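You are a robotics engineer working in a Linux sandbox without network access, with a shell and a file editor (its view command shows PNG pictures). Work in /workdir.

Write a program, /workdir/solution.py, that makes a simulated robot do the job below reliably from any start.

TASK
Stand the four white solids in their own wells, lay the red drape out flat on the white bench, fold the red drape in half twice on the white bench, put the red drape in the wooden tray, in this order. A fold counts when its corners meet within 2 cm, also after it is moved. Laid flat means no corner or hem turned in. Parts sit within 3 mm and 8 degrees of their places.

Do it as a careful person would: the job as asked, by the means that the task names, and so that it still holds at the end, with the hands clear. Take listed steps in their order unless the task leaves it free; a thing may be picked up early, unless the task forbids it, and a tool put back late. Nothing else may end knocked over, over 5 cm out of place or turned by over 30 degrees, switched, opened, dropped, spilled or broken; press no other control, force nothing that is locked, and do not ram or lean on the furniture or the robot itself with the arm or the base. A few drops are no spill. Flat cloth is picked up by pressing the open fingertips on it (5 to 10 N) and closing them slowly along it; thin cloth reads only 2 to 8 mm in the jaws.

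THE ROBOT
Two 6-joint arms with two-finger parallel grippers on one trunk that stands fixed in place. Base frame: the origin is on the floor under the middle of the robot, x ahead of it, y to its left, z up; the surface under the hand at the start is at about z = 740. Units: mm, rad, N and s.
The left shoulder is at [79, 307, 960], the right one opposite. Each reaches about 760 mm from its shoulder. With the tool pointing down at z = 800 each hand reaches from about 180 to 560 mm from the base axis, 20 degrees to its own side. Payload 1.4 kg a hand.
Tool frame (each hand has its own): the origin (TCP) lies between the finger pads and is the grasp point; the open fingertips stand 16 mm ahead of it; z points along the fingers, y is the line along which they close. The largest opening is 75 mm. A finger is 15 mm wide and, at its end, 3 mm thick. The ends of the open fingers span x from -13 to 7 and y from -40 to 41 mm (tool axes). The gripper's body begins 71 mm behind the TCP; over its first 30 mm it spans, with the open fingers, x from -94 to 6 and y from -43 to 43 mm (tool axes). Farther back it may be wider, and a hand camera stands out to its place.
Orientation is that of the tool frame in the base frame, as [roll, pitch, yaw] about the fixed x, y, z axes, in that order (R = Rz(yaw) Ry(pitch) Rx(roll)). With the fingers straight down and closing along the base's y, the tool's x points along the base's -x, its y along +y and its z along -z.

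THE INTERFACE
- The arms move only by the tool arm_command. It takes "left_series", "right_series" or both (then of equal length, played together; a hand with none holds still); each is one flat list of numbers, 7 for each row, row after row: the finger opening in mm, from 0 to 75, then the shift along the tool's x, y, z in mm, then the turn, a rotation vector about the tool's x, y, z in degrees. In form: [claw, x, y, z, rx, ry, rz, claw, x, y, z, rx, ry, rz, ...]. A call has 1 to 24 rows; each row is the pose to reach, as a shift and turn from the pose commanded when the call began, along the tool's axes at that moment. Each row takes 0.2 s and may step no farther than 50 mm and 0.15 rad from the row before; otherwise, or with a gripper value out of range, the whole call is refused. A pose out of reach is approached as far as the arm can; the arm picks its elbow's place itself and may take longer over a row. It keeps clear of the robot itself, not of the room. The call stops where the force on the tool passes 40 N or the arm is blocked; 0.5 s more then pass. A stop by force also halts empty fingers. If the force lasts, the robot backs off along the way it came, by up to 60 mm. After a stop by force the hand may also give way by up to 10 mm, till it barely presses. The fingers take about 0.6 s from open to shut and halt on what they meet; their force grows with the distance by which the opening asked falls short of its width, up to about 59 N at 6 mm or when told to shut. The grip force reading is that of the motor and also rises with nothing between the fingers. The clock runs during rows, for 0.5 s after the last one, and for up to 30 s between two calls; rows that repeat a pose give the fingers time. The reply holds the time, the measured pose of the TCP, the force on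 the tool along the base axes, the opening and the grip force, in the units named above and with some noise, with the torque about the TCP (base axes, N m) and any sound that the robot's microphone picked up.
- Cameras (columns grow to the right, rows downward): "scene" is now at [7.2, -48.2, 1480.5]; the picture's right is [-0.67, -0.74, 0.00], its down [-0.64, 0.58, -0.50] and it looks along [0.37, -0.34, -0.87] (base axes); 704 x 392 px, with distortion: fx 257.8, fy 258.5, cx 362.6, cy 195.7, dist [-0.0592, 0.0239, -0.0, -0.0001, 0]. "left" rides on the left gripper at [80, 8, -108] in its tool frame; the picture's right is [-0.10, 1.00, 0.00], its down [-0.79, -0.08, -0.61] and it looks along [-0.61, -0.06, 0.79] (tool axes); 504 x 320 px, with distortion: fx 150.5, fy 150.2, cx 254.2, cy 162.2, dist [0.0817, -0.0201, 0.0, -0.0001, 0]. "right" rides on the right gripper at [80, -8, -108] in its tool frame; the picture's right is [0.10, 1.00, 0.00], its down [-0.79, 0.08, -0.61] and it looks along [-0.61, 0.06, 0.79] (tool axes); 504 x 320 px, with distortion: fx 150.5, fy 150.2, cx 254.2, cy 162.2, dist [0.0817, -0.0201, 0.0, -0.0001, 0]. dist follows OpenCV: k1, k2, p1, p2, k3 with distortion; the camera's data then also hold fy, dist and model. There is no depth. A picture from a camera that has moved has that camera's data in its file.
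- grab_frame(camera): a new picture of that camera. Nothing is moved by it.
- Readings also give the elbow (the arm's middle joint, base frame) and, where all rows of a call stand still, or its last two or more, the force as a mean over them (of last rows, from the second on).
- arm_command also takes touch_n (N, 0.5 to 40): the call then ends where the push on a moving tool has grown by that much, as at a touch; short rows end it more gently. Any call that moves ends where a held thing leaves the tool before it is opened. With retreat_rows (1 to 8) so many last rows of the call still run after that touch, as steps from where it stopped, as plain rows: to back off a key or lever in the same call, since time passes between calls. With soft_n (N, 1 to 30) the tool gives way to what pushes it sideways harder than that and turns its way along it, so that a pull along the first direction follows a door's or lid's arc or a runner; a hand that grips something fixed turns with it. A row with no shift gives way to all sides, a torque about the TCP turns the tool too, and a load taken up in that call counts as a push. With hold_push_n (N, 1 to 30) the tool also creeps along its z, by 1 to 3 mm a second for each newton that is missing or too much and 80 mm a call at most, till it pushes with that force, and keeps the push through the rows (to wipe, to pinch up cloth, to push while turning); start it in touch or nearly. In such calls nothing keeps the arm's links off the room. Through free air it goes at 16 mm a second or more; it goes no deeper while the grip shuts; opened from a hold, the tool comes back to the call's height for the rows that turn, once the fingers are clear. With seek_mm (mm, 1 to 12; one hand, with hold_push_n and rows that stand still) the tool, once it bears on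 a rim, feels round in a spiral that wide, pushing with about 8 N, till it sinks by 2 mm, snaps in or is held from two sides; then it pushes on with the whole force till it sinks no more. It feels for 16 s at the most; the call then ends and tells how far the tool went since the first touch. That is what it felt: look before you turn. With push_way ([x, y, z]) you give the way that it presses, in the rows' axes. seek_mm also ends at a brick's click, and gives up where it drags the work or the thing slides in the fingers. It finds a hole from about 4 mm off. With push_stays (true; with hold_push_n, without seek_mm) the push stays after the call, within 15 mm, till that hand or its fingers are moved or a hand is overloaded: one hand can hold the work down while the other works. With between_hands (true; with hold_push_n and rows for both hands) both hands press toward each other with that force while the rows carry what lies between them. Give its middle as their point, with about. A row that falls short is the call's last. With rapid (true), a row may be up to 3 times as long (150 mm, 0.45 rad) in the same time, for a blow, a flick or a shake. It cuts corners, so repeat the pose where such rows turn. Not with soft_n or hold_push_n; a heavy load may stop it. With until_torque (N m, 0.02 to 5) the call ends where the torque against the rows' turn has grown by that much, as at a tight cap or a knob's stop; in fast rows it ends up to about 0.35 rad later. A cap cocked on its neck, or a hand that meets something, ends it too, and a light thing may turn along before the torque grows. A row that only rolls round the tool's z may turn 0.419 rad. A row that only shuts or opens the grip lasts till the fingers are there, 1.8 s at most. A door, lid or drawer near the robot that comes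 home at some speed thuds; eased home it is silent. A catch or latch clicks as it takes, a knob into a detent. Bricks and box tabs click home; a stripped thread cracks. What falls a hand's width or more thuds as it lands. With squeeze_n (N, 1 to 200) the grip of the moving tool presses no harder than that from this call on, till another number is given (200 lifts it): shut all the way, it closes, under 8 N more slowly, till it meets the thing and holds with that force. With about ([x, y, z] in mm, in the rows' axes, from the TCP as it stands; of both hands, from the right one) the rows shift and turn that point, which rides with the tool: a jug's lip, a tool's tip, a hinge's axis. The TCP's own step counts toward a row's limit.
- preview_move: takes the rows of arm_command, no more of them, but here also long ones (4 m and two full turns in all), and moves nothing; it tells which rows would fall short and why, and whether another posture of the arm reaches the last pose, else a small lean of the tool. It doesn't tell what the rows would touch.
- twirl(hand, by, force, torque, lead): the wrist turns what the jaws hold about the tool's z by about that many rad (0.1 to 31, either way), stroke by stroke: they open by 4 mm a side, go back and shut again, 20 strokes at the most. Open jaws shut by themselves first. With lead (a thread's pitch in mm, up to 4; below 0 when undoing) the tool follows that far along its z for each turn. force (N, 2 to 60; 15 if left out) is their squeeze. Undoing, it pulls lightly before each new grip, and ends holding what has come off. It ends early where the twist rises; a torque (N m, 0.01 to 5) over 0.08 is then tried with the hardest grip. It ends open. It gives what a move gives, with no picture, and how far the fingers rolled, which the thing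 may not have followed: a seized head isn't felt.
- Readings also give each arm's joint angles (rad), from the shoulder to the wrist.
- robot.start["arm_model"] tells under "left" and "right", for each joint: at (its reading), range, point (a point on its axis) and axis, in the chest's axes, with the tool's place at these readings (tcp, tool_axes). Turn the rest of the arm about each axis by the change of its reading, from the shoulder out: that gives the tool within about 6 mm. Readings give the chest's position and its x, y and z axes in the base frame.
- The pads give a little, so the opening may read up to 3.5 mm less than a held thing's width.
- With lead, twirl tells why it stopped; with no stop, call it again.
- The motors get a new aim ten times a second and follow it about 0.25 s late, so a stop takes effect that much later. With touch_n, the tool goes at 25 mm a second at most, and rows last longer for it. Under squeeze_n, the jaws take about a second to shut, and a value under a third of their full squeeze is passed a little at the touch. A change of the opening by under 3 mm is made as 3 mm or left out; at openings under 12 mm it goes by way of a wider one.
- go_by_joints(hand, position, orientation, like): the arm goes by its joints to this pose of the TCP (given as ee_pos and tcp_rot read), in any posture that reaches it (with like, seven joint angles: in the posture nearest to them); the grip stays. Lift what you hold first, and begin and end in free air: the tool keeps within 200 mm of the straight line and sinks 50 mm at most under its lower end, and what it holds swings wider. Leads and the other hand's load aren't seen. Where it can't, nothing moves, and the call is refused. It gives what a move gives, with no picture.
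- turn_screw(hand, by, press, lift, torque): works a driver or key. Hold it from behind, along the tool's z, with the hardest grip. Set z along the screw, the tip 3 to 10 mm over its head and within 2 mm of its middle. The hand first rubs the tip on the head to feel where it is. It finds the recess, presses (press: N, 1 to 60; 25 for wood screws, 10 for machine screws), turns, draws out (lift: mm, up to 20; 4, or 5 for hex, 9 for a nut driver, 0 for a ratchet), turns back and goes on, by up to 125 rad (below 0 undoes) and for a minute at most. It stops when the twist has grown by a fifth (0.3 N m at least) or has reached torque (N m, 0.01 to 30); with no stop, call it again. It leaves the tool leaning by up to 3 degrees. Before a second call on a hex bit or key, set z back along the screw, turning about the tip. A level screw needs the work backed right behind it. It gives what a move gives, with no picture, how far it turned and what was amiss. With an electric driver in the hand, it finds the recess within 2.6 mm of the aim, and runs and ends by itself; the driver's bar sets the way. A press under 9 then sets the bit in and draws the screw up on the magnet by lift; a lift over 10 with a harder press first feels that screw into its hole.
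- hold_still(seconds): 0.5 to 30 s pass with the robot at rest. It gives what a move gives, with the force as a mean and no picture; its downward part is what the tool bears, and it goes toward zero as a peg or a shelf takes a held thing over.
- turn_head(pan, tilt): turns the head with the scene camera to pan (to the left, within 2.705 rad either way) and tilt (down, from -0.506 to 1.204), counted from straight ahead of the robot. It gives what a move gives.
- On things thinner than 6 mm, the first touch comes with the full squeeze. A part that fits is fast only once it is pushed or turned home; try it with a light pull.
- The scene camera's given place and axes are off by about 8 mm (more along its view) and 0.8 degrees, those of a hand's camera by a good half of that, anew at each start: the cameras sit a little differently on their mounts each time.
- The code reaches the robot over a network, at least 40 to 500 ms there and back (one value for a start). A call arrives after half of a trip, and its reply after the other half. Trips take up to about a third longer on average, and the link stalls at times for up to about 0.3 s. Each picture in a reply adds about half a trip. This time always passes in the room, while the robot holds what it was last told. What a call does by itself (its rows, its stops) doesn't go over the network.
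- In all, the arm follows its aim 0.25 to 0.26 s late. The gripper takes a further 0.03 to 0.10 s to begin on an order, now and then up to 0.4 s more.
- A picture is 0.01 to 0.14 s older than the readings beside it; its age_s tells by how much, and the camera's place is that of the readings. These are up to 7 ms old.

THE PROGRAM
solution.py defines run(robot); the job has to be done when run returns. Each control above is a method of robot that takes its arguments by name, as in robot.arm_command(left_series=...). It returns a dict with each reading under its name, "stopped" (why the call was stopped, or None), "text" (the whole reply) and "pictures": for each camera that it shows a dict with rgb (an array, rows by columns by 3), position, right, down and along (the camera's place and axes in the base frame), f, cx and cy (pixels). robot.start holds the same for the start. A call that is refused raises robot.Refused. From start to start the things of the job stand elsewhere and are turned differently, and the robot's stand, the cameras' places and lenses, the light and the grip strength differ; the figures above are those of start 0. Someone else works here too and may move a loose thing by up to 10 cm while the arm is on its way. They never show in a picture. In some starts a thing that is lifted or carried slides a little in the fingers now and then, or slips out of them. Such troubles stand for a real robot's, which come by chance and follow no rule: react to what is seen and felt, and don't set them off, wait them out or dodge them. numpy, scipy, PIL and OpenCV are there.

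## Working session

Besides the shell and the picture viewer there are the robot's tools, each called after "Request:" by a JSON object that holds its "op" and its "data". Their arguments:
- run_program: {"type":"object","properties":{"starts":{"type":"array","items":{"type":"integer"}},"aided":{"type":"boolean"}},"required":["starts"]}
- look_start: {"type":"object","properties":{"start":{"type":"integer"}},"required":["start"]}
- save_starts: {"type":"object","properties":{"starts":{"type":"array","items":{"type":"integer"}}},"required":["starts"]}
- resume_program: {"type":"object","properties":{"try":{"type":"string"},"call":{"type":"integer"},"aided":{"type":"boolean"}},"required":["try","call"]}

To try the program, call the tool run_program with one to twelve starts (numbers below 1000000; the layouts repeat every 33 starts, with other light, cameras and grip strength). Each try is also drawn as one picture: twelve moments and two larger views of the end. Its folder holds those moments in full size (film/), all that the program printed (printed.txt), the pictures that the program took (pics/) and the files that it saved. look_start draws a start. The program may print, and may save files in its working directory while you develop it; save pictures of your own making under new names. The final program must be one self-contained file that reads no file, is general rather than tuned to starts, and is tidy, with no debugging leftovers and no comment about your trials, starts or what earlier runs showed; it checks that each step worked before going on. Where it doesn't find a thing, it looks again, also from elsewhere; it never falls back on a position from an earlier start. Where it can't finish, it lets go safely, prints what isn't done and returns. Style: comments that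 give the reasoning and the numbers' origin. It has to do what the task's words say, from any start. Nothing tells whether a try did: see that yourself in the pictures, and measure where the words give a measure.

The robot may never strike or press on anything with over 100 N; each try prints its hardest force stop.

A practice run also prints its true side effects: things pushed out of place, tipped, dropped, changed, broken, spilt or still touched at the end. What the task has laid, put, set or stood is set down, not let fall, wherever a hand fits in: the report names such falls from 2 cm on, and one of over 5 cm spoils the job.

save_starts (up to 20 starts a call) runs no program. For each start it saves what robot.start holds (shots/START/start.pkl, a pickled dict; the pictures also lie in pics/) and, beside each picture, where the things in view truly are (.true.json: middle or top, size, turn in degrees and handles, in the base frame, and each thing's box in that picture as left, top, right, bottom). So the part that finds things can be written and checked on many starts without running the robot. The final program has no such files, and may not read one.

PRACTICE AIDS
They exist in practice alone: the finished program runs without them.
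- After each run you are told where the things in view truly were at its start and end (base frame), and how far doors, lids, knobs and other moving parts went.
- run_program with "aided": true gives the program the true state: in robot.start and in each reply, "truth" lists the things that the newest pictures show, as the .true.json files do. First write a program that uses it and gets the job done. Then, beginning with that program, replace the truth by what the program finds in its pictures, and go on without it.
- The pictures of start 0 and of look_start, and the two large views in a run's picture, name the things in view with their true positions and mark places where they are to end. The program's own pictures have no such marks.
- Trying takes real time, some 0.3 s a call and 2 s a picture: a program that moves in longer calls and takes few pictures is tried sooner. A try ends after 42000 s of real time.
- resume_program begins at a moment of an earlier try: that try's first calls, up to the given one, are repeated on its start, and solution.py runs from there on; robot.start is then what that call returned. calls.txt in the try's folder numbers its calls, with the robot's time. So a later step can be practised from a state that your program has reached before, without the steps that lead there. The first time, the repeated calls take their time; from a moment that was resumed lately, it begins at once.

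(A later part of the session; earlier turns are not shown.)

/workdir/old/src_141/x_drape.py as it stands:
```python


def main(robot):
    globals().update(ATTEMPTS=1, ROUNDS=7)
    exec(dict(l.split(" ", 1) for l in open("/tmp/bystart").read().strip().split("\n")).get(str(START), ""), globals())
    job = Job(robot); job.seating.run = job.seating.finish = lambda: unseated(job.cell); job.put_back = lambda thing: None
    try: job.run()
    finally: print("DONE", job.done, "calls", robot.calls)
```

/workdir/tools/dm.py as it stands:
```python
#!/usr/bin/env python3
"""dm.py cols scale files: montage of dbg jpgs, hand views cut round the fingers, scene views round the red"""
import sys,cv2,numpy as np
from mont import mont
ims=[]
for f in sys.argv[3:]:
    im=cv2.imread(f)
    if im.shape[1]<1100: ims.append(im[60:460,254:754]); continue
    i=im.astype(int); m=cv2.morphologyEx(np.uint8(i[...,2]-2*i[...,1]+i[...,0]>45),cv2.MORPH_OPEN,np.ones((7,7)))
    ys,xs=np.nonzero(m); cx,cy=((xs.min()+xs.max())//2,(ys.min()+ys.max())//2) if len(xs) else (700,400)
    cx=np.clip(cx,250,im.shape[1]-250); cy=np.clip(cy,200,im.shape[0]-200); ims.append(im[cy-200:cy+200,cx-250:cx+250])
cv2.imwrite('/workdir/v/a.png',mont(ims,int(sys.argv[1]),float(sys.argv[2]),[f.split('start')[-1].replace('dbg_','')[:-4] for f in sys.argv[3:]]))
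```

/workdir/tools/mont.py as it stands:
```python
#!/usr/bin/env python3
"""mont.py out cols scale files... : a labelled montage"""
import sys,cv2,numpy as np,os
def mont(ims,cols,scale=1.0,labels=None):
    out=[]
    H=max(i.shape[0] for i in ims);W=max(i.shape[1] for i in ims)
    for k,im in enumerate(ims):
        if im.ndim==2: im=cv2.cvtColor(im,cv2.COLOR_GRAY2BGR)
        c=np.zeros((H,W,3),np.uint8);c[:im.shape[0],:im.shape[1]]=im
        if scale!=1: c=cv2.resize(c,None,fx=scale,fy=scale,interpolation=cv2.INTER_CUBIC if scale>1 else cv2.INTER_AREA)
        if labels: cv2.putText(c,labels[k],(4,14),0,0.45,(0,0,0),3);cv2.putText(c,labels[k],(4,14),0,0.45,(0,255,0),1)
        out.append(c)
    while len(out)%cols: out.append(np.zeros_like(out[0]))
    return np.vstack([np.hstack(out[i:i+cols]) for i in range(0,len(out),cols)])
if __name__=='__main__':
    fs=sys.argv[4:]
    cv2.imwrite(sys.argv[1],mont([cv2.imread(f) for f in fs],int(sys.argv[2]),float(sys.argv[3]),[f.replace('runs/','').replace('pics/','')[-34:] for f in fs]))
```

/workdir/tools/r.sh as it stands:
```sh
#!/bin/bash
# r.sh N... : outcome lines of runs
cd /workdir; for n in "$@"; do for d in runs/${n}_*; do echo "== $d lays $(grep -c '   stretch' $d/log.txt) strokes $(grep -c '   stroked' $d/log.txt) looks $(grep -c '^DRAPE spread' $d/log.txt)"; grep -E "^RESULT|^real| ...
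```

```bash
cd /workdir && cat src/70_see_drape* src/65_room* src/90_job* src/x_dev.py src/x_drape.py
```

```text
# ---------------------------------------------------------- seeing the drape

CLOTH_Z = BENCH_Z + 1.5
OUTLINE_STEP = 2.0
ZOOM = 3  # outlines are traced in a picture enlarged so many times


def cloth_mask(view):
    """The drape in the enlarged picture, cut where its colour is half blended with the ground's."""
    # This mix of the colours is near zero for white, grey, wood and blue alike.
    redness = view.colour @ np.float32([1, -2, 1])
    core = cv2.morphologyEx(np.uint8(view.red & (redness > 0.05)), cv2.MORPH_OPEN, disc(1))
    share = redness / np.maximum(cv2.dilate(cv2.blur(redness, (3, 3)), disc(2)), 0.05)
    share = np.maximum(share * cv2.dilate(core, disc(2)), cv2.erode(core, disc(1)))
    return np.uint8(cv2.resize(share, None, fx=ZOOM, fy=ZOOM, interpolation=cv2.INTER_LINEAR) > 0.5)


def fit_line(points):
    """A point on the best line, its direction from the first point on, and the scatter about it."""
    middle = points.mean(0)
    _, spread, axes = np.linalg.svd(points - middle, full_matrices=False)
    return middle, axes[0] * np.sign(axes[0] @ (points[-1] - points[0])), spread[1] / len(points) ** 0.5


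def crossing(one, other):
    """Where two fitted lines meet."""
    return one[0] + one[1] * np.linalg.lstsq(np.array([one[1], -other[1]]).T, other[0] - one[0], rcond=None)[0][0]


class Tip:
    """A place where an outline juts out, with the two edges that lead away from it."""

    def __init__(self, outline, index):
        self.index = index
        runs = [outline.run(index, way * DRAPE) for way in (1, -1)]
        # The picture's blur rounds off the first few millimetres.
        lines = [fit_line(run[3:22]) for run in runs]
        _, self.hems, scatters = zip(*lines)
        self.angle = np.arccos(np.clip(np.dot(*self.hems), -1, 1))
        self.bluntness = norm(crossing(*lines) - runs[0][0])
        self.p = crossing(*lines) if self.bluntness < 7 else runs[0][0]
        self.scatter = max(scatters)
        self.lengths = [self.smooth_length(run) for run in runs]
        inside = self.p + np.mgrid[8:41:4, 8:41:4].reshape(2, -1).T @ np.array(self.hems)
        self.roughness = np.log(sample(outline.view.grey, outline.view.project(inside)) + 0.02).std()
        doubts = [(self.angle - np.pi / 2) / 0.2, self.bluntness / 10, self.scatter / 1.0, self.roughness / 0.1,
                  60 / sum(self.lengths)]
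        self.cornerness = 1 / (1 + np.square(doubts).sum() ** 2)

    @staticmethod
    def smooth_length(run):
        """How far an edge goes on without a kink."""
        ways = unit(run[10:] - run[3:-7])
        kinks = np.append((ways[7:] * ways[:-7]).sum(1) < np.cos(0.4), True)
        return (kinks.argmax() + 12) * OUTLINE_STEP


class Outline:
    """The drape's outline in a view, as points on the bench, anticlockwise."""

    def __init__(self, view):
        self.view = view
        contours = cv2.findContours(cloth_mask(view), cv2.RETR_EXTERNAL, cv2.CHAIN_APPROX_NONE)[0]
        contour = max(contours, key=cv2.contourArea, default=())
        if len(contour) < 60 * ZOOM:
            raise Failed("the drape is not to be seen")
        points = view.on_plane((contour[:, 0] + 0.5) / ZOOM - 0.5, CLOTH_Z)
        points = np.clip(np.mean([np.roll(points, k, 0) for k in range(-2, 3)], 0), -1200, 1200)
        area = cv2.contourArea(np.float32(points[:, :2]), oriented=True)
        points, self.area = points[::1 if area > 0 else -1], abs(area)
        way = np.cumsum(norm(points - np.roll(points, 1, 0)))
        stops = np.arange(0, way[-1], OUTLINE_STEP)
        self.points = np.array([np.interp(stops, way, k, period=way[-1]) for k in points.T]).T

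    def run(self, index, length):
        """The points from index on for so many mm, clockwise if that is below zero."""
        steps = np.sign(length) * np.arange(abs(length) / OUTLINE_STEP)
        return self.points[(index + steps.astype(int)) % len(self.points)]

    def tips(self):
        ahead, behind = (unit(np.roll(self.points, k, 0) - self.points) for k in (-9, 9))
        turn = np.arctan2(np.cross(ahead, behind)[:, 2], -(ahead * behind).sum(1))
        sharpest = turn >= np.max([np.roll(turn, k) for k in range(-9, 10)], 0)
        seen = sample(cv2.erode(self.view.open, disc(2)), self.view.project(self.points)) > 0
        return [Tip(self, i) for i in np.flatnonzero(sharpest & seen & (turn > 0.45))]

    def end(self, way):
        """The tip that lies farthest that way."""
        return Tip(self, (self.points @ way).argmax())

    def lack(self, place):
        """How far a place lies outside the outline."""
        return -cv2.pointPolygonTest(np.float32(self.points[:, :2]), tuple(place[:2]), True)

    def agreement(self, view, place):
        """How well another view agrees on the cloth round a place: its overlap over the union."""
        spots = at_height(place, CLOTH_Z) + np.mgrid[-90:91:6, -90:91:6, 0:1].reshape(3, -1).T
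        (was_red, was_bare), (is_red, is_bare) = (sample(np.dstack([v.red & v.open, v.bench]), v.project(spots)).T
                                                  for v in (self.view, view))
        overlap = (was_red & is_red).sum() + 1
        return overlap / (overlap + (was_red & is_bare | was_bare & is_red).sum())

    def bare(self, frame):
        """The points that have the bench beside them, not a hand, and the outward normals there, in a frame."""
        out = np.cross(unit(np.roll(self.points, -4, 0) - np.roll(self.points, 4, 0)), UP)
        bare = sample(self.view.bench, self.view.project(self.points + 10 * out)) > 0
        return (self.points[bare] - frame.p) @ frame.R, out[bare] @ frame.R

    def find_end(self, guess, width):
        """The frame in the middle of a straight end of the drape, x pointing away from the cloth.

        Hands may hide the corners, so it is fitted to the end's edge and to the side edges next to it.
        """
        frame = guess
        for reach in (75, 25, 10):
            (x, y, _), (ahead, aside, _) = (table.T for table in self.bare(frame))
            on_end = (ahead > 0.85) & (abs(x) < reach) & (abs(y) < width / 2 + reach)
            if on_end.sum() < width / 4 / OUTLINE_STEP:
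                raise Failed("the end of the drape does not lie where it should")
            slope, shift = siegelslopes(x[on_end], y[on_end])
            near = abs(x - shift - slope * y + 50) < 40
            offsets = [(y + slope * (x - shift - slope * y) - side * width / 2)[near & (side * aside > 0.85)]
                       for side in (1, -1)]
            offsets = [np.median(o[abs(o) < reach]) for o in offsets if (abs(o) < reach).sum() > 5]
            if not offsets:
                raise Failed("the sides of the drape are hidden")
            middle = np.mean(offsets)
            frame = frame.at(frame.place(np.array([shift + slope * middle, middle, 0])), frame.R @ rz(-np.arctan(slope)))
        return frame


class Quad:
    """Four corners fitted to an outline, anticlockwise from the far left one as seen along yaw."""

    def __init__(self, outline, yaw):
        self.outline = outline
        box = cv2.boxPoints(cv2.minAreaRect(np.float32(outline.points[:, :2])))
        ways = sorted(box - box.mean(0), key=lambda way: (heading(way) - yaw) % (2 * np.pi))
        # Each corner is the point that lies farthest out between the box's two sides there.
        ends = [(outline.points[:, :2] @ (unit(way - ways[i - 1]) + unit(way - ways[i - 3]))).argmax()
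                for i, way in enumerate(ways)]
        runs = [outline.run(a, max(30, (b - a) % len(outline.points)) * OUTLINE_STEP)
                for a, b in zip(ends, np.roll(ends, -1))]
        # The sides' ends are left out, so that a corner that is turned in is found where it belongs.
        self.corners = np.array([crossing(*(fit_line(run[len(run) // 9:len(run) * 2 // 5])
                                            for run in (runs[i - 1][::-1], runs[i]))) for i in range(4)])
        sides = np.roll(self.corners, -1, 0) - self.corners
        self.p, self.lengths, self.out = self.corners.mean(0), norm(sides), np.cross(unit(sides), UP)
        self.middles = self.corners + sides / 2
        self.blunt = np.array([outline.lack(corner) for corner in self.corners])
        self.waves = np.array([abs((run[len(run) // 9:-len(run) // 9] - corner) @ out).max()
                               for run, corner, out in zip(runs, self.corners, self.out)])
        print("   quad", self.p[:2], "len", self.lengths, "blunt", self.blunt, "waves", self.waves, "area %.3f" % (outline.area / DRAPE ** 2))  # dev
# ---------------------------------------------------------------- making room

DRAPE = 395.0  # the side of the square drape
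SHEET = Prism("drape", 4, DRAPE, 0.1)
LAY_REACH = 740.0    # from a shoulder to a corner over which the hand can still hold the drape up
NEAREST_X = 214.0    # nearer than this, the robot's beam keeps an upright hand from the hem
ROOM = 30.0          # wanted round the flat drape, which lands within 20 mm of its aim
FINGER_ROOM = 45.0   # wanted beside an edge that is to be pinched


def pinched(margin, ample):
    """A cost that is zero for an ample margin, 1 for none and infinite for less."""
    return np.inf if margin < 0 else max(0.0, 1 - margin / ample) ** 2


def site_cost(cell, site):
    """How bad a place is for the flat drape; its x axis is the way in which the drape is drawn out."""
    corners = site.place(site.corners[:4])
    reaches = norm((corners - np.repeat([cell.left.shoulder, cell.right.shoulder], 2, 0))[:, :2])
    cost = 2 * pinched(LAY_REACH - reaches.max(), 110) + pinched(corners[:, 0].min() - NEAREST_X, 25)
    if cost == np.inf:
        return cost
    beside_holder = room_round(site, [cell.holder]) - ROOM / 2
    # The tray is easy to shift; the filled holder is left alone if at all possible.
    return (cost + pinched(cell.edge_gap(corners).min() - 8, ROOM) + pinched(cell.wall_gap(corners, 0) - 40, ROOM)
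            + pinched(room_round(site, [cell.board]) - 8, ROOM) + 1.5 * site.yaw ** 2
            + min(pinched(beside_holder, 40), 1.5 + abs(beside_holder) / 25)
            + max(0.0, FINGER_ROOM - room_round(site, [cell.tray])) / 300)


def can_slide(cell, thing, goal):
    """Whether the holder or the tray gets straight to a pose without meeting anything, and stands firm there."""
    others, corners, turn = cell.neighbours(thing), goal.place(goal.corners), wrap(goal.yaw - thing.yaw)
    least = min(8.0, room_round(thing, others) - 1)
    return cell.edge_gap(corners).min() > -thing.across / 9 and cell.wall_gap(corners, 0) > 20 and all(
        room_round(thing.at(thing.p + t * (goal.p - thing.p), rz(t * turn) @ thing.R), others) > least
        for t in (1, 0.75, 0.5, 0.25))


def free_places(cell, thing, within):
    """The poses on the bench to which the holder or the tray can slide, the nearest first."""
    steps = np.arange(-15, 16) * within / 15
    turns = (0.0, wrap(cell.bench.yaw - thing.yaw, np.pi / 2))[:1 + (thing is cell.tray)]
    for x, y, turn in sorted(itertools.product(steps, steps, turns), key=lambda m: np.hypot(*m[:2]) + 150 * abs(m[2])):
        goal = thing.at(thing.p + [x, y, 0], rz(turn) @ thing.R)
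        if can_slide(cell, thing, goal):
            yield goal


def nearest_place(cell, thing, within, suits):
    """The nearest free place that suits and to which a hand can bring the thing, or None."""
    if suits(thing):
        return thing
    tried = []
    for goal in free_places(cell, thing, within):
        if all(norm(goal.p - p) > within / 8 for p in tried) and suits(goal):
            if cell.shift_plan(thing, goal)[0] > 0:
                return goal
            tried.append(goal.p)
            if len(tried) == 6:
                break
    return None


def plan_site(cell):
    """Where to lay the drape out, and where the holder and the tray must stand for that."""
    sites = [SHEET.at([x, y, BENCH_Z], rz(np.radians(yaw)))
             for x, y, yaw in itertools.product(range(390, 521, 10), range(-450, 451, 10), range(-30, 31, 5))]
    tried = []
    for cost, site in sorted(((site_cost(cell, site), site) for site in sites), key=first):
        if cost == np.inf:
            break
        if all(norm(site.p - p) > 15 for p in tried):
            tried.append(site.p)
            goals = {thing: nearest_place(cell, thing, within, lambda goal: room_round(goal, [site]) > least(goal))
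                     for thing, within, least in ((cell.holder, 180, lambda goal: ROOM / (1 + (goal is cell.holder))),
                                                  (cell.tray, 260, lambda goal: FINGER_ROOM))}
            if all(goals.values()):
                print("site", site.p[:2], round(np.degrees(site.yaw)), "%.2f" % cost, len(tried), [(goal.p - thing.p)[:2] for thing, goal in goals.items()])  # dev
                return site, goals
    raise Failed("there is no room to lay the drape out")


def clear_site(cell, site):
    """The site if it is still free, else a new one, with the holder and the tray shifted off it."""
    if site and room_round(site, [cell.holder, cell.tray]) > 5:
        return site
    site, goals = plan_site(cell)
    for thing, goal in goals.items():
        cell.shift(thing, goal)
    return site
# -------------------------------------------------------------------- the job

STEPS = ["stand the solids in their wells", "lay the drape out flat", "fold the drape twice",
         "put the drape in the tray"]
ATTEMPTS = 3


class Job:
    """The steps in their order, each begun again when it goes wrong."""

    def __init__(self, robot):
        self.cell = Cell(robot)
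        self.hands = Hands(self.cell)
        self.seating, self.spreading = Seating(self.cell), Spreading(self.hands)
        self.done = 0  # how many of the steps

    def persist(self, step):
        """Run a step, and again as long as it fails before it has disturbed the drape."""
        for _ in range(3):
            try:
                return step()
            except Moved as trouble:
                print(f"Looking again: {trouble}.")
                self.hands.give_up(self.spreading.site)
        raise Failed("the drape could not be gripped")

    def drape(self):
        for _ in range(ATTEMPTS):
            self.done = 1
            self.spreading.run()
            try:
                self.done, folding = 2, Folding(self.hands, self.spreading.site)
                sides("flat")  # dev
                self.persist(folding.first)
                sides("fold1")  # dev
                stowing = Stowing(self.hands, self.persist(folding.second))
                self.done = 3
                sides("fold2")  # dev
                self.persist(stowing.run)
                self.done = 4
                self.cell.glance(); sides("end")  # dev
                return
            except Failed as trouble:
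                print(f"Laying the drape out again: {trouble}.")
                self.hands.give_up(self.spreading.site)
        raise Failed("the drape did not come out right in any attempt")

    def work(self):
        self.cell.survey()
        self.seating.run()
        print("SEATED call", SPY[0].calls, "real %.0f" % (time.time() - T0)); keep(self.cell)  # dev
        self.drape()

    def free_hands(self):
        """After a step has been given up: let go of what is still held, and stand clear."""
        if any(arm.claw == 0 for arm in self.cell.arms):
            self.hands.give_up(self.spreading.site)
        self.cell.park(self.cell.arms)

    def put_back(self, thing):
        """Slide the tray or the holder back to where it stood."""
        cell, home = self.cell, self.cell.homes.get(thing and thing.name)
        if home:
            cell.glance()
            if norm(thing.p - home.p) > 30 or abs(wrap(thing.yaw - home.yaw)) > 0.3:
                cell.shift(thing, home)
                if thing is cell.holder and self.done:
                    self.seating.finish()

    def run(self):
        cell = self.cell
        for part in (self.work, self.free_hands, lambda: self.put_back(cell.tray),
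                     lambda: self.put_back(cell.holder), self.free_hands):
            try:
                part()
            except (Failed, cell.robot.Refused) as trouble:
                print(f"Giving this up: {trouble}.")
                print(traceback.format_exc())  # dev
        print("Not done: " + "; ".join(STEPS[self.done:]) + "." if self.done < len(STEPS) else "All steps are done.")


def run(robot):
    Job(robot).run()
import os, pickle, time, traceback
np.set_printoptions(precision=1, suppress=True, linewidth=170)
T0, LIMIT = time.time(), 3300
_log = open("log.txt", "w")
_texts = open("texts.txt", "w")
def print(*a):
    _log.write(" ".join(map(str, a)).replace(".0,", ",").replace(".0]", "]") + "\n"); _log.flush()
TRUTH, SPY = {}, []
START = int(os.getcwd().split("start")[-1].split("_")[0]) if "start" in os.getcwd() else -1
def show(view, things, tag, points=(), scale=2):
    im = cv2.resize(np.clip(view.colour[..., ::-1] * 215, 0, 255).astype(np.uint8), None, fx=scale, fy=scale, interpolation=cv2.INTER_CUBIC)
    sets = [t.place(t.edges(view.p)[0]) for t in things if t] + [np.reshape(p, (-1, 3)) for p in points]
    for P, col in zip(sets, itertools.cycle([(0, 255, 0), (255, 0, 0), (0, 255, 255), (255, 0, 255), (255, 255, 0)])):
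        for u in view.project(P):
            if abs(u).max() < 5000: cv2.circle(im, tuple(int(round(16 * ((x + .5) * scale - .5))) for x in u), 16 if len(P) > 8 else 40, col, -1, cv2.LINE_AA, 4)
    name = "dbg_%03d_%s" % (SPY[0].calls, tag); cv2.imwrite(name + ".jpg", im)
    v = copy.copy(view); v.evidence = {}; v.colour = v.colour.astype(np.float16); v.grey = None
    pickle.dump(dict(view={k: x for k, x in v.__dict__.items() if k != "camera"}, things=[(t.name, t.p, t.R) for t in things if t], points=points, truth=dict(TRUTH)), open(name + ".pkl", "wb"))
def miss(solid):
    t = next((t for n, t in TRUTH.items() if n.endswith(solid.name) and "centre" in t), None)
    return t and "vs truth %s tilt %.0f/%d" % (solid.p - t["centre"], np.degrees(np.arccos(min(1, solid.R[2, 2]))), t["tilt"])
class Spy:
    """Counts calls and keeps the truth."""
    def __init__(self, robot):
        self._r = robot; self.start = robot.start; self.Refused = robot.Refused; self.calls = 0; self.truth = TRUTH; SPY.append(self); self._see(robot.start)
    def _see(self, r):
        self.truth.update({t["name"]: t for t in r.get("truth") or []})
    def __getattr__(self, name):
        f = getattr(self._r, name)
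        def call(**kw):
            if time.time() - T0 > LIMIT: raise TimeoutError("dev limit")
            self.calls += 1; r = f(**kw); self._see(r)
            _texts.write("%d %s %r\n" % (self.calls, name, {k: v for k, v in r.items() if k in ("text", "stopped")})); _texts.flush()
            return r
        return call
def run(robot):
    try: main(Spy(robot))
    except Exception: print(traceback.format_exc())
    print("real %.0f" % (time.time() - T0))
def drape(tag=""):
    d = TRUTH.get("red drape")
    if d: print("DRAPE", tag, d["own_corners"], "open", d["lies_open"], "top", d["top_z"], "call", SPY[0].calls, "real %.0f" % (time.time() - T0))
def keep(cell, **more):
    g = cell.first_glance, cell.robot, cell.reply; cell.first_glance = cell.robot = cell.reply = None
    def plain(o):
        if isinstance(o, (Arm, Camera, Prism)): return {k: v for k, v in o.__dict__.items() if k != "arm"}
    pickle.dump(dict(arms=[plain(a) for a in cell.arms], cams=[plain(c) for c in cell.cameras.values()], things={k: plain(getattr(cell, k)) for k in ("holder", "tray", "board", "bench")},
                     solids={k: (s.p, s.R) for k, s in cell.solids.items()}, seated=cell.seated, homes={k: (s.p, s.R) for k, s in cell.homes.items()}, more=more), open("keep_%03d.pkl" % SPY[0].calls, "wb"))
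    cell.first_glance, cell.robot, cell.reply = g
def restore(robot, run, call):
    d = pickle.load(open("/workdir/runs/%s/keep_%03d.pkl" % (run, call), "rb")); robot.calls = call
    robot.start = dict(pickle.load(open("/workdir/shots/0/start.pkl", "rb")), **{k: v for k, v in robot.start.items() if k != "pictures"})
    c = Cell(robot)
    for o, s in zip(c.arms + list(c.cameras.values()), d["arms"] + d["cams"]): o.__dict__.update(s)
    for k, s in d["things"].items(): o = copy.copy(HOLDER); o.__dict__.update(s); setattr(c, k, o)
    shapes = {s.name: s for s in SOLIDS + [HOLDER, TRAY]}
    c.solids = {k: shapes[k].at(*v) for k, v in d["solids"].items()}; c.homes = {k: shapes[k].at(*v) for k, v in d["homes"].items()}; c.seated = d["seated"]
    return c, d["more"]
def own(): return np.array(TRUTH["red drape"]["own_corners"], float) * [1, 1, 0] + BENCH_Z * UP
def variant():
    v = open("/tmp/variants").read().split("\n"); open("/tmp/variants", "w").write("\n".join(v[1:])); print("VARIANT", v[0]); return eval("dict(%s)" % v[0])
def tips(cell): print("     tips", *[fingertips(a.pose) for a in cell.arms if a.claw == 0], [a.width for a in cell.arms if a.claw == 0])
def is_corner(p): return "red drape" in TRUTH and "".join(str(i) for i, d in enumerate(norm(own() - p)) if d < 25)
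def gaps(n, R):
    """Where the corners lie from the lowest one, in axes R (x toward the free hems)."""
    if "red drape" not in TRUTH: return
    o = np.array(TRUTH["red drape"]["own_corners"], float) @ R
    if n == 1:
        o = o[np.argsort(-o[:, 1])]; pairs = [p[np.argsort(p[:, 2])] for p in (o[:2], o[2:])]
        print("GAPS1", *[(p[1] - p[0]).round() for p in pairs], "worst %.0f" % max(norm(p[1] - p[0]) for p in pairs))
    else:
        o = o[np.argsort(o[:, 2])]; print("GAPS%d" % n, *(o[1:] - o[0]).round(), "worst %.0f xy %.0f" % (cdist(o, o).max(), cdist(o[:, :2], o[:, :2]).max()))
def inframe(cell, f):
    if "red drape" in TRUTH: print("   FRAME corners", *((np.array(TRUTH["red drape"]["own_corners"]) - f.p) @ f.R).round(), "tips", *[((fingertips(a.pose) - f.p) @ f.R).round() for a in cell.arms if a.claw == 0])
def layers(spine):
    if "red drape" in TRUTH:
        o = np.array(TRUTH["red drape"]["own_corners"], float) @ rz(heading(-spine))
        print("GAPS3", *(o - o.mean(0)).round(), "worst %.0f" % cdist(o, o).max())
FRAME = []
def trace(cell, tag, frame=None, look=None):
    """Corners in their own order, in a frame."""
    if frame is not None: FRAME[:] = [frame]
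    if "red drape" not in TRUTH: return
    f = FRAME[0]
    if look is not False: show(cell.look(*([look] if look else [])), [], tag)
    o = (np.array(TRUTH["red drape"]["own_corners"], float) - f.p) @ f.R
    s = lambda v: ",".join("%d" % round(x) for x in v)
    print("T", tag, "x", s(o[:, 0]), "y", s(o[:, 1]), "z", s(o[:, 2]), "top %d" % (TRUTH["red drape"]["top_z"] - 740), *["tip %s w%.1f" % (s((fingertips(a.pose) - f.p) @ f.R), a.width) for a in cell.arms if a.pose[0][2] < 800 or a.claw == 0],
          "WORST %d" % cdist(o, o).max() if cdist(o, o).max() < 100 else "")
def sides(tag):
    if "red drape" not in TRUTH: return
    d = TRUTH["red drape"]; o = np.array(d["own_corners"], float); s = norm(o - np.roll(o, -1, 0))
    v = s.round() if tag == "flat" else np.sort(s)[:2].round() if tag == "fold1" else round(cdist(o, o).max())
    print("RESULT", tag, v, "z", o[:, 2] - 740, "top", d["top_z"] - 740, "open", d["lies_open"], "call", SPY[0].calls, "real %.0f" % (time.time() - T0))
def unseated(cell):
    """Practice without the first step: the solids on the board are obstacles."""
    if not cell.seated:
        for s in SOLIDS:
            t = next((t for n, t in TRUTH.items() if n.endswith(s.name) and "centre" in t), None)
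            if t: cell.solids[s.name] = s.at(np.array(t["centre"], float))


def main(robot):
    globals().update(ATTEMPTS=1, ROUNDS=6)
    exec(dict(l.split(" ", 1) for l in open("/tmp/bystart").read().strip().split("\n")).get(str(START), ""), globals())
    job = Job(robot); job.seating.run = job.seating.finish = lambda: unseated(job.cell); job.put_back = lambda thing: None
    try: job.run()
    finally: print("DONE", job.done, "calls", robot.calls)
```

```bash
cd /workdir && tools/r.sh 142; ls runs/142_start20; python3 tools/dm.py 6 0.5 runs/142_start{20,3,2,13,22}/dbg_*spread.jpg
```

```text
== runs/142_start13 lays 3 strokes 0 looks 6
Taking the drape anew: the fingers got no cloth.
 ! left hand out of reach, approached as far as the arm can: row 3 (row 3: the arm would meet the other arm; short by 12.0 mm and 0.0 rad) [
Letting go where the hands are: left hand out of reach, approached as far as the arm can: row 3 (row 3: the arm would meet the other arm; sh
Giving this up: the drape would not lie flat.
DONE 1 calls 190
real 768
== runs/142_start2 lays 3 strokes 0 looks 6
Giving this up: the drape would not lie flat.
DONE 1 calls 181
real 816
== runs/142_start20 lays 5 strokes 0 looks 6
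Giving this up: the drape would not lie flat.
DONE 1 calls 231
real 1012
== runs/142_start22 lays 6 strokes 0 looks 6
Giving this up: the drape would not lie flat.
DONE 1 calls 216
real 1035
== runs/142_start3 lays 5 strokes 0 looks 6
Giving this up: the drape would not lie flat.
DONE 1 calls 185
real 1043
== runs/142_start4 lays 0 strokes 0 looks 0
Giving this up: the holder could not be shifted.
DONE 1 calls 125
real 274
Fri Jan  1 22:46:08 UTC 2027
calls.txt
dbg_086_spread.jpg
dbg_086_spread.pkl
dbg_115_spread.jpg
dbg_115_spread.pkl
dbg_129_spread.jpg
dbg_129_spread.pkl
dbg_161_spread.jpg
dbg_161_spread.pkl
dbg_187_spread.jpg
dbg_187_spread.pkl
dbg_209_spread.jpg
dbg_209_spread.pkl
film
film.png
keep_044.pkl
keep_086.pkl
keep_115.pkl
keep_129.pkl
keep_151.pkl
keep_161.pkl
keep_177.pkl
keep_187.pkl
keep_209.pkl
log.txt
pics
printed.txt
solution.py
texts.txt
```

View /workdir/v/a.png

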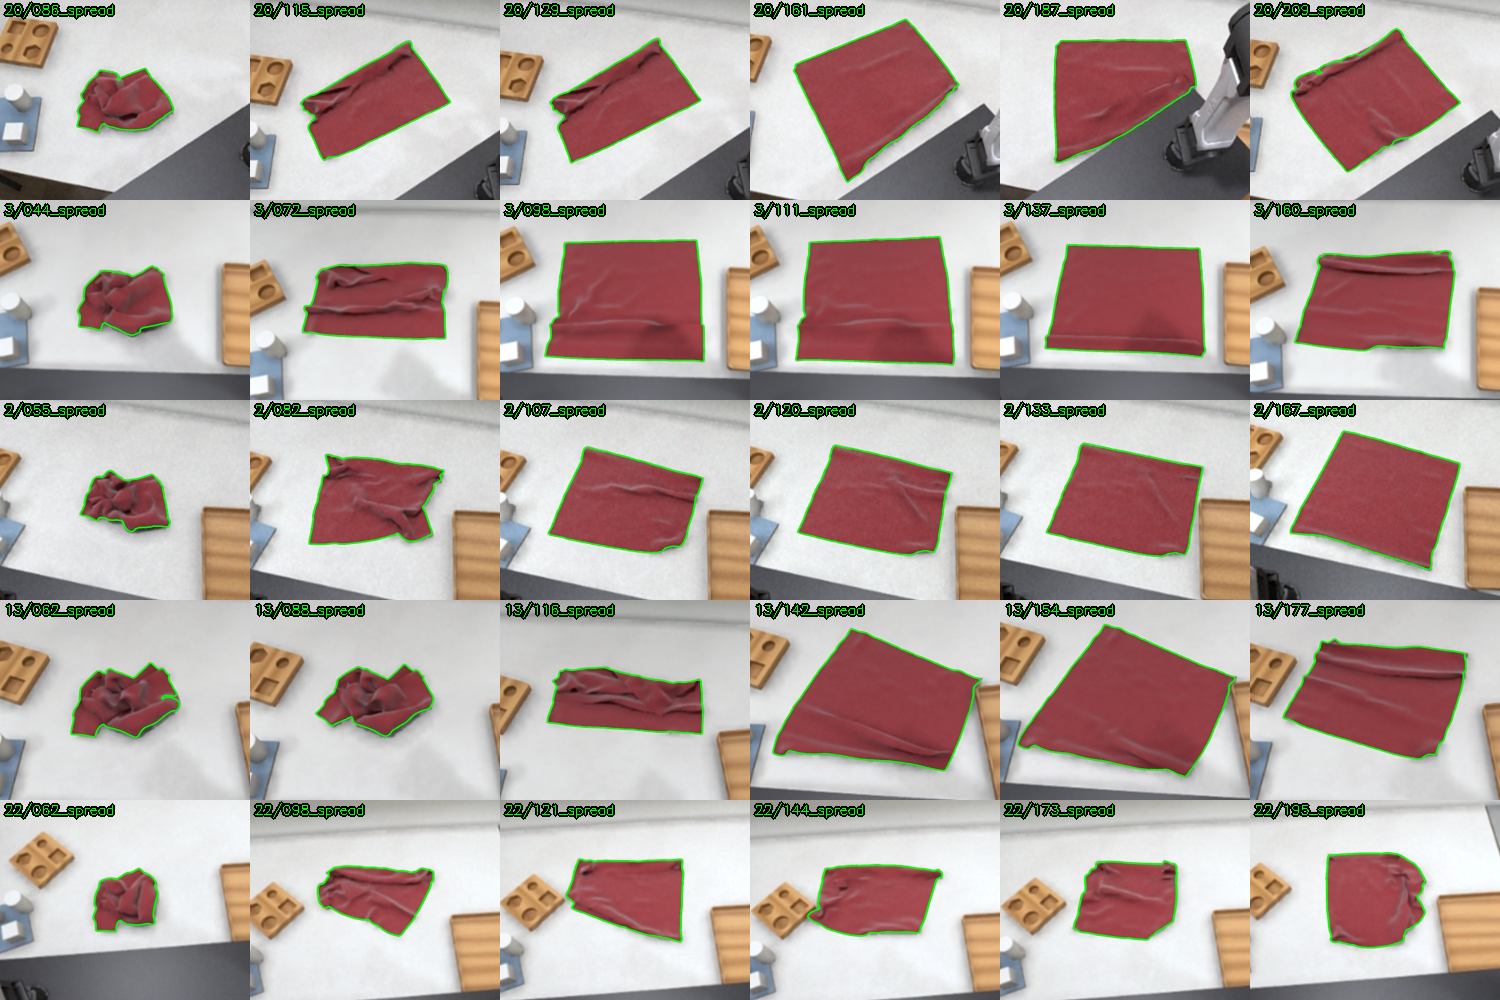

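```bash
cd /workdir && cat tools/top.py tools/dm.py; for s in 20 3; do echo == $s; grep -v "pressed\|shut \|agreement" runs/142_start$s/log.txt | cut -c1-220; done
```

```text
"""top.py cols px half files: rectified views from above round the drape (x up, y left), true corners as dots"""
import sys
exec(open('/workdir/tools/lib.py').read())
cols,px,half=map(int,sys.argv[1:4]); ims=[]
for f in sys.argv[4:]:
    v,_,_,T=load_dbg(f[:-4]+'.pkl'); o=np.array(T['red drape']['own_corners'],float) if 'red drape' in T else None
    P=Outline(v).points; c=(P.max(0)+P.min(0))/2
    g=np.linspace(half,-half,px); G=np.dstack([*np.meshgrid(g,g,indexing='ij'),np.zeros((px,px))])+c
    im=np.uint8(np.clip(sample(v.colour,v.project(G))[...,::-1],0,1.15)**.8*225).copy()
    for i,p in enumerate(o if o is not None else []): cv2.circle(im,tuple(int(x) for x in ((c-p)[[1,0]]/half+1)*px/2),2,[(0,255,0),(255,0,0),(0,255,255),(255,255,0)][i],-1)
    cv2.putText(im,f.split('start')[1].replace('dbg_','')[:-4],(3,12),0,.4,(0,90,0)); ims.append(im)
ims+=[np.zeros_like(ims[0])]*(-len(ims)%cols)
cv2.imwrite('/workdir/v/a.png',np.vstack([np.hstack(ims[i:i+cols]) for i in range(0,len(ims),cols)]))
#!/usr/bin/env python3
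"""dm.py cols scale files: montage of dbg jpgs, hand views cut round the fingers, scene views round the red"""
import sys,cv2,numpy as np
from mont import mont
ims=[]
for f in sys.argv[3:]:
    im=cv2.imread(f)
    if im.shape[1]<1100: ims.append(im[60:460,254:754]); continue
    i=im.astype(int); m=cv2.morphologyEx(np.uint8(i[...,2]-2*i[...,1]+i[...,0]>45),cv2.MORPH_OPEN,np.ones((7,7)))
    ys,xs=np.nonzero(m); cx,cy=((xs.min()+xs.max())//2,(ys.min()+ys.max())//2) if len(xs) else (700,400)
    cx=np.clip(cx,250,im.shape[1]-250); cy=np.clip(cy,200,im.shape[0]-200); ims.append(im[cy-200:cy+200,cx-250:cx+250])
cv2.imwrite('/workdir/v/a.png',mont(ims,int(sys.argv[1]),float(sys.argv[2]),[f.split('start')[-1].replace('dbg_','')[:-4] for f in sys.argv[3:]]))
== 20
   refind holder 0.88 vs truth [1.2 0.8 2.6] tilt 0/0
   refind tray 0.80 vs truth [ 2.1 -5.3  2.2] tilt 0/0
SEATED call 44 real 90
   refind holder 0.88 vs truth [1.2 0.8 2.6] tilt 0/0
   refind tray 0.78 vs truth [ 2.  -5.   2.2] tilt 0/0
site [ 420. -280.] 0 6.02 1 [array([72., 60.]), array([-156.,   52.])]
shift holder [72. 60.] 0 0.11 right [67. 38.  0.] 16.0 45 call 45
   refind holder 0.81 vs truth [4.1 3.3 0.5] tilt 0/0
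   width 18.4
   refind holder 0.68 vs truth [2.4 4.8 2.1] tilt 0/0
shift holder [-9.4 -9.6] -2 -0.03 right [67. 38.  0.] 16.0 50 call 59
   refind holder 0.82 vs truth [3.1 5.7 1.1] tilt 0/0
   width 19.6
   refind holder 0.84 vs truth [2.9 4.7 2.1] tilt 0/0
shift tray [-156.   52.] 0 0.77 right [ -70. -137.   -2.] 5.0 0 call 72
   refind tray 0.75 vs truth [ 1.6 -8.7  0.8] tilt 0/0
   width 4.8
   refind tray 0.71 vs truth [-0.1 -9.8  1.8] tilt 0/0
   refind holder 0.88 vs truth [1.2 1.3 2.5] tilt 0/0
   refind tray 0.77 vs truth [-1.2 -5.   2.1] tilt 0/0
   quad [ 401.  -171.3] len [208.3 265.9 162.4 122.2] blunt [ 9.6 22.6 10.3  0.3] waves [24.9 25.4  8.2 40.2] area 0.228
DRAPE spread [[426, -140, 741], [390, -20, 741], [356, -201, 741], [439, -264, 741]] open 0.23 top 811.0 call 86 real 182
   widths [4.1, 1.8] call 98
   lack 0.00 [-45. -30.  -2. -11. -30.  -8.]
   lack 0.00 [-43. -29.  -1. -13. -30. -10.]
   lack 0.00 [-42. -28.  -1. -13. -29. -12.]
   lack 0.00 [-41. -28.  -1. -14. -29. -14.]
   lack 0.00 [-40. -27.  -1. -15. -29. -15.]
   lack 0.00 [-38. -27.  -1. -18. -28. -16.]
   lack 0.00 [-36. -27.  -1. -21. -27. -18.]
   lack 0.00 [-34. -27.  -1. -22. -26. -19.]
   lack 0.00 [-33. -27.  -1. -24. -25. -20.]
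   stretch 397 371
   lack 0.01 [-24. -19.  -0. -32. -25. -26.]
   refind holder 0.88 vs truth [1.2 1.3 2.5] tilt 0/0
   refind tray 0.75 vs truth [-1.2 -5.1  2.1] tilt 0/0
   quad [ 469.2 -255.9] len [201.6 387.  257.5 386.6] blunt [ 7.  10.   2.6  0.5] waves [25.8  3.   4.2  2.8] area 0.567
DRAPE spread [[378, -52, 741], [544, -77, 743], [495, -403, 742], [336, -435, 741]] open 0.55 top 783.0 call 115 real 354
   ironed (array([ 2.1, -5.4, -2.5]), array([ 7. , -6.7,  5.7]), 'tilt -0.1')
   refind holder 0.88 vs truth [1.2 1.3 2.5] tilt 0/0
   refind tray 0.77 vs truth [-1.2 -5.1  2.1] tilt 0/0
   quad [ 464.7 -247. ] len [203.  393.1 261.6 383.3] blunt [5.4 3.6 2.6 0.1] waves [25.4  2.8  4.7  3.7] area 0.571
DRAPE spread [[369, -34, 741], [538, -68, 742], [491, -394, 742], [332, -428, 741]] open 0.56 top 782.0 call 129 real 390
   widths [1.8, 0] call 140
   widths [2.1] call 146
   lack 0.00 [-31. -30.   0. -11. -26.  -1.]
   lack 0.00 [-30. -29.   0. -11. -26.  -1.]
   lack 0.00 [-29. -29.   0. -11. -27.  -1.]
   stretch 404 384
   lack 0.00 [-37. -50.   0. -14. -46.  -4.]
T set x 76,386,350,108 y 207,124,-240,-186 z 1,1,1,1 top 29 tip 93,191,6 w1.6 tip 83,-187,-1 w1.8 
   opened (array([ 8.4, -2. , -0.6]), array([ 6.1, -5.5,  6. ]), 'tilt 0.7') (array([24.6,  1.3,  1. ]), array([8.1, 0.6, 6. ]), 'tilt 5.0')
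   refind holder 0.88 vs truth [1.2 1.3 2.5] tilt 0/0
   refind tray 0.77 vs truth [-1.2 -5.   2.1] tilt 0/0
   quad [ 410.8 -307.2] len [382.6 409.9 279.1 385.2] blunt [10.9 -0.8  4.   3.8] waves [2.  7.7 3.7 1. ] area 0.837
DRAPE spread [[214, -83, 741], [578, -144, 741], [554, -511, 741], [320, -459, 744]] open 0.85 top 766.0 call 161 real 595
   widths [1.8, 2.5] call 173
   lack 0.00 [-34. -35.  -3. -20. -23.  10.]
   lack 0.00 [-33. -34.  -3. -14. -25.   1.]
   stretch 401 387
   lack 0.00 [-40. -55.  -4. -14. -46.  -4.]
T set x 104,346,209,86 y 206,45,-296,-175 z 0,1,1,11 top 31 tip 92,196,-2 w1.8 tip 87,-193,-1 w2.3 
   opened (array([11.1, -4.2,  0.1]), array([ 5.4, -5. ,  7.4]), 'tilt 1.2') (array([5.8, 4.2, 0.1]), array([ 5. , -1.2,  4.7]), 'tilt 0.6')
   refind holder 0.88 vs truth [1.3 1.3 2.5] tilt 0/0
   refind tray 0.77 vs truth [-1.3 -5.1  2.1] tilt 0/0
   quad [ 320.4 -374.4] len [370.1 433.6 152.6 383. ] blunt [12.   2.4  3.7  0.9] waves [ 6.4 18.3  2.   3.9] area 0.684
DRAPE spread [[238, -90, 744], [514, -284, 741], [326, -600, 741], [226, -459, 762]] open 0.71 top 766.0 call 187 real 784
  pair 0.030 0.51 [([222, -86], 0.03, '0'), ([534, -291], 0.02, '1')]
  pair 0.029 0.52 [([222, -86], 0.03, '0'), ([522, -271], 0, '1')]
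   widths [2.1, 1.8] call 199
   lack 0.00 [-65. -45.   4. -12. -32.  -1.]
   lack 0.00 [-64. -44.   4. -12. -32.  -1.]
   stretch 331 308
   lack 0.00 [-57. -24.   4. -22. -27.   0.]
   lack 0.01 [-43. -46.  -1.  -1.  -4.  -0.]
   lack 0.00 [-42. -48.  -2.  -2.  -8.  -1.]
   lack 0.00 [-44. -51.  -2.  -4. -13.  -1.]
   refind holder 0.88 vs truth [1.3 1.3 2.5] tilt 0/0
   refind tray 0.77 vs truth [-1.2 -4.9  2.1] tilt 0/0
   quad [ 415.6 -271. ] len [311.4 360.5 316.5 375.9] blunt [21.1  1.6  1.6 -1.6] waves [11.9 10.1  2.1 21.7] area 0.749
DRAPE spread [[570, -112, 741], [557, -448, 742], [256, -453, 741], [261, -91, 741]] open 0.76 top 768.0 call 209 real 906
  pair 0.543 0.97 [([258, -93], 0.75, '3'), ([257, -456], 0.92, '2')]
   widths [1.8, 2.3] call 221
   lack 0.01 [-37. -28.  -1. -13. -29.  -1.]
   lack 0.00 [-36. -28.  -1. -14. -29.  -1.]
   lack 0.00 [-34. -28.  -1. -15. -29.  -1.]
   stretch 384 360
   lack 0.00 [-13. -31.  -2. -12.  -4.  -2.]
Giving this up: the drape would not lie flat.
Traceback (most recent call last):
  File "solution.py", line 2987, in run
    part()
    ~~~~^^
  File "solution.py", line 2964, in work
    self.drape()
    ~~~~~~~~~~^^
  File "solution.py", line 2942, in drape
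    self.spreading.run()
    ~~~~~~~~~~~~~~~~~~^^
  File "solution.py", line 2531, in run
    raise Failed("the drape would not lie flat")
<run_path>.Failed: the drape would not lie flat

Not done: lay the drape out flat; fold the drape twice; put the drape in the tray.
DONE 1 calls 231
real 1012
== 3
   refind holder 0.88 vs truth [-2.   4.2  2.2] tilt 0/0
   refind tray 0.91 vs truth [-0.2  0.4  2.7] tilt 0/0
SEATED call 42 real 99
   refind holder 0.88 vs truth [-2.   4.2  2.2] tilt 0/0
   refind tray 0.91 vs truth [-0.2  0.4  2.7] tilt 0/0
site [440. 110.] 0 0.00 1 [array([0., 0.]), array([0., 0.])]
   refind holder 0.88 vs truth [-1.9  4.2  2.2] tilt 0/0
   refind tray 0.91 vs truth [-0.2  0.4  2.7] tilt 0/0
   quad [395.8 112.5] len [168.  236.3 171.  204.8] blunt [21.  10.7  1.1 22.6] waves [15.6 32.2  3.4 30.5] area 0.239
DRAPE spread [[412, 154, 741], [303, 226, 741], [370, 54, 741], [491, 42, 741]] open 0.25 top 808.0 call 44 real 102
   widths [2.5, 2.3] call 56
   lack 0.00 [ -7. -30.   0.  21. -25.   0.]
   lack 0.00 [ -7. -30.   0.  21. -24.   0.]
   lack 0.00 [ -7. -30.   0.  20. -24.   0.]
   lack 0.00 [ -6. -30.   0.  19. -23.   0.]
   lack 0.00 [ -6. -30.   0.  19. -23.   0.]
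   lack 0.00 [ -6. -30.   0.  18. -22.   0.]
   lack 0.00 [ -6. -31.   0.  18. -22.   0.]
   lack 0.00 [ -6. -31.   1.  18. -22.  -0.]
   stretch 372 353
   lack 0.00 [ -3. -36.   1.  14. -18.  -0.]
   refind holder 0.88 vs truth [-2.   4.2  2.2] tilt 0/0
   refind tray 0.91 vs truth [-0.2  0.4  2.7] tilt 0/0
   quad [504.3 123.8] len [226.1 375.9 250.9 391.2] blunt [17.8  2.4  4.1 19. ] waves [18.4  3.8 16.8  5.3] area 0.576
DRAPE spread [[393, 323, 741], [567, 313, 748], [530, -27, 759], [384, -63, 741]] open 0.57 top 774.0 call 72 real 330
   widths [3, 2.5] call 84
   lack 0.00 [ -0. -27.   0.  20. -30.   3.]
   lack 0.00 [ -0. -27.   0.  20. -30.   3.]
   stretch 374 354
   lack 0.00 [ -1. -46.   4.  21. -53.   4.]
T set x 74,342,376,77 y 195,219,-169,-185 z 3,1,1,1 top 30 tip 88,179,3 w3.0 tip 92,-178,-2 w2.6 
   opened (array([13.7, -2.3,  2.1]), array([5.5, 0.3, 7.3]), 'tilt 2.4') (array([ 6.3,  1.5, -1.4]), array([5. , 2.6, 5.6]), 'tilt 0.6')
   refind holder 0.88 vs truth [-2.   4.2  2.2] tilt 0/0
   refind tray 0.90 vs truth [-0.2  0.4  2.7] tilt 0/0
   quad [408.3 121.5] len [347.4 407.9 364.1 382.7] blunt [2.  7.  6.2 3.1] waves [21.5  2.7  4.1  1.7] area 0.888
DRAPE spread [[233, 314, 741], [580, 320, 741], [597, -68, 741], [231, -83, 741]] open 0.9 top 764.0 call 98 real 509
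   ironed (array([ 5.9, -3.7,  1.6]), array([ 3.9, -5.2,  7.9]), 'tilt 1.4') (array([9.4, 9.9, 0.1]), array([3.3, 6. , 5.6]), 'tilt 2.9')
   refind holder 0.88 vs truth [-1.9  4.2  2.2] tilt 0/0
   refind tray 0.90 vs truth [-0.3  0.4  2.7] tilt 0/0
   quad [405.5 113.5] len [354.3 402.9 383.6 378. ] blunt [1.1 6.5 6.  2.9] waves [14.4  1.2  7.6  3.4] area 0.921
DRAPE spread [[220, 295, 741], [578, 317, 741], [605, -66, 741], [219, -95, 741]] open 0.93 top 762.0 call 111 real 548
   widths [2.3, 2.2] call 123
   lack 0.00 [ -2. -27.  -1.  19. -30.   3.]
   lack 0.00 [ -2. -27.  -1.  19. -30.   3.]
   stretch 383 363
   lack 0.00 [ -0. -46.  -4.  20. -53.   4.]
T set x 76,388,392,75 y 194,194,-187,-194 z 1,1,1,1 top 28 tip 86,184,1 w2.3 tip 90,-184,-2 w2.2 
   opened (array([16.2, -4. ,  3.5]), array([5.6, 0.5, 9.9]), 'tilt 2.7') (array([9.5, 6.1, 0. ]), array([4.9, 2.8, 7.4]), 'tilt 1.7')
   refind holder 0.88 vs truth [-1.9  4.2  2.2] tilt 0/0
   refind tray 0.91 vs truth [-0.2  0.4  2.7] tilt 0/0
   quad [392.4 107.6] len [314.6 397.9 316.1 377.6] blunt [1.  1.6 5.3 1.6] waves [3.  3.1 4.2 1.6] area 0.787
DRAPE spread [[240, 307, 741], [556, 299, 741], [551, -85, 741], [230, -87, 741]] open 0.8 top 758.0 call 137 real 749
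  pair 0.831 0.98 [([553, 300], 0.79, '1'), ([548, -82], 0.91, '2')]
   widths [2, 1.8] call 149
   lack 0.00 [ -1. -31.  -1.  17. -22.  -2.]
   lack 0.00 [ -1. -31.  -1.  17. -22.  -2.]
   lack 0.00 [  0. -31.  -1.  15. -23.  -2.]
   stretch 399 365
   lack 0.00 [ -5. -37.  -1.  12. -17.  -1.]
   refind holder 0.88 vs truth [-2.   4.2  2.2] tilt 0/0
   refind tray 0.91 vs truth [-0.1  0.4  2.7] tilt 0/0
   quad [468.6 121. ] len [291.9 391.  309.  382.7] blunt [4.3 2.3 4.2 9.4] waves [ 5.3 14.  10.  13.9] area 0.749
DRAPE spread [[324, 332, 741], [582, 301, 744], [628, -79, 743], [338, -58, 741]] open 0.76 top 768.0 call 160 real 866
   widths [2.3, 2.3] call 172
   lack 0.00 [  0. -27.  -0.  19. -31.   2.]
   lack 0.00 [  0. -27.  -0.  18. -30.   2.]
   stretch 381 362
   lack 0.00 [ -0. -46.  -4.  20. -53.   4.]
T set x 72,408,318,114 y 195,116,-265,-192 z 0,1,10,1 top 28 tip 85,185,0 w2.3 tip 90,-184,2 w2.3 
   opened (array([16.6, -1.7,  2.6]), array([5. , 1.3, 8.2]), 'tilt 3.0') (array([30. ,  4.5,  1.3]), array([8.8, 1.2, 5.5]), 'tilt 6.4')
Giving this up: the drape would not lie flat.
Traceback (most recent call last):
  File "solution.py", line 2987, in run
    part()
    ~~~~^^
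  File "solution.py", line 2964, in work
    self.drape()
    ~~~~~~~~~~^^
  File "solution.py", line 2942, in drape
    self.spreading.run()
    ~~~~~~~~~~~~~~~~~~^^
  File "solution.py", line 2531, in run
    raise Failed("the drape would not lie flat")
<run_path>.Failed: the drape would not lie flat

Not done: lay the drape out flat; fold the drape twice; put the drape in the tray.
DONE 1 calls 185
real 1043
```

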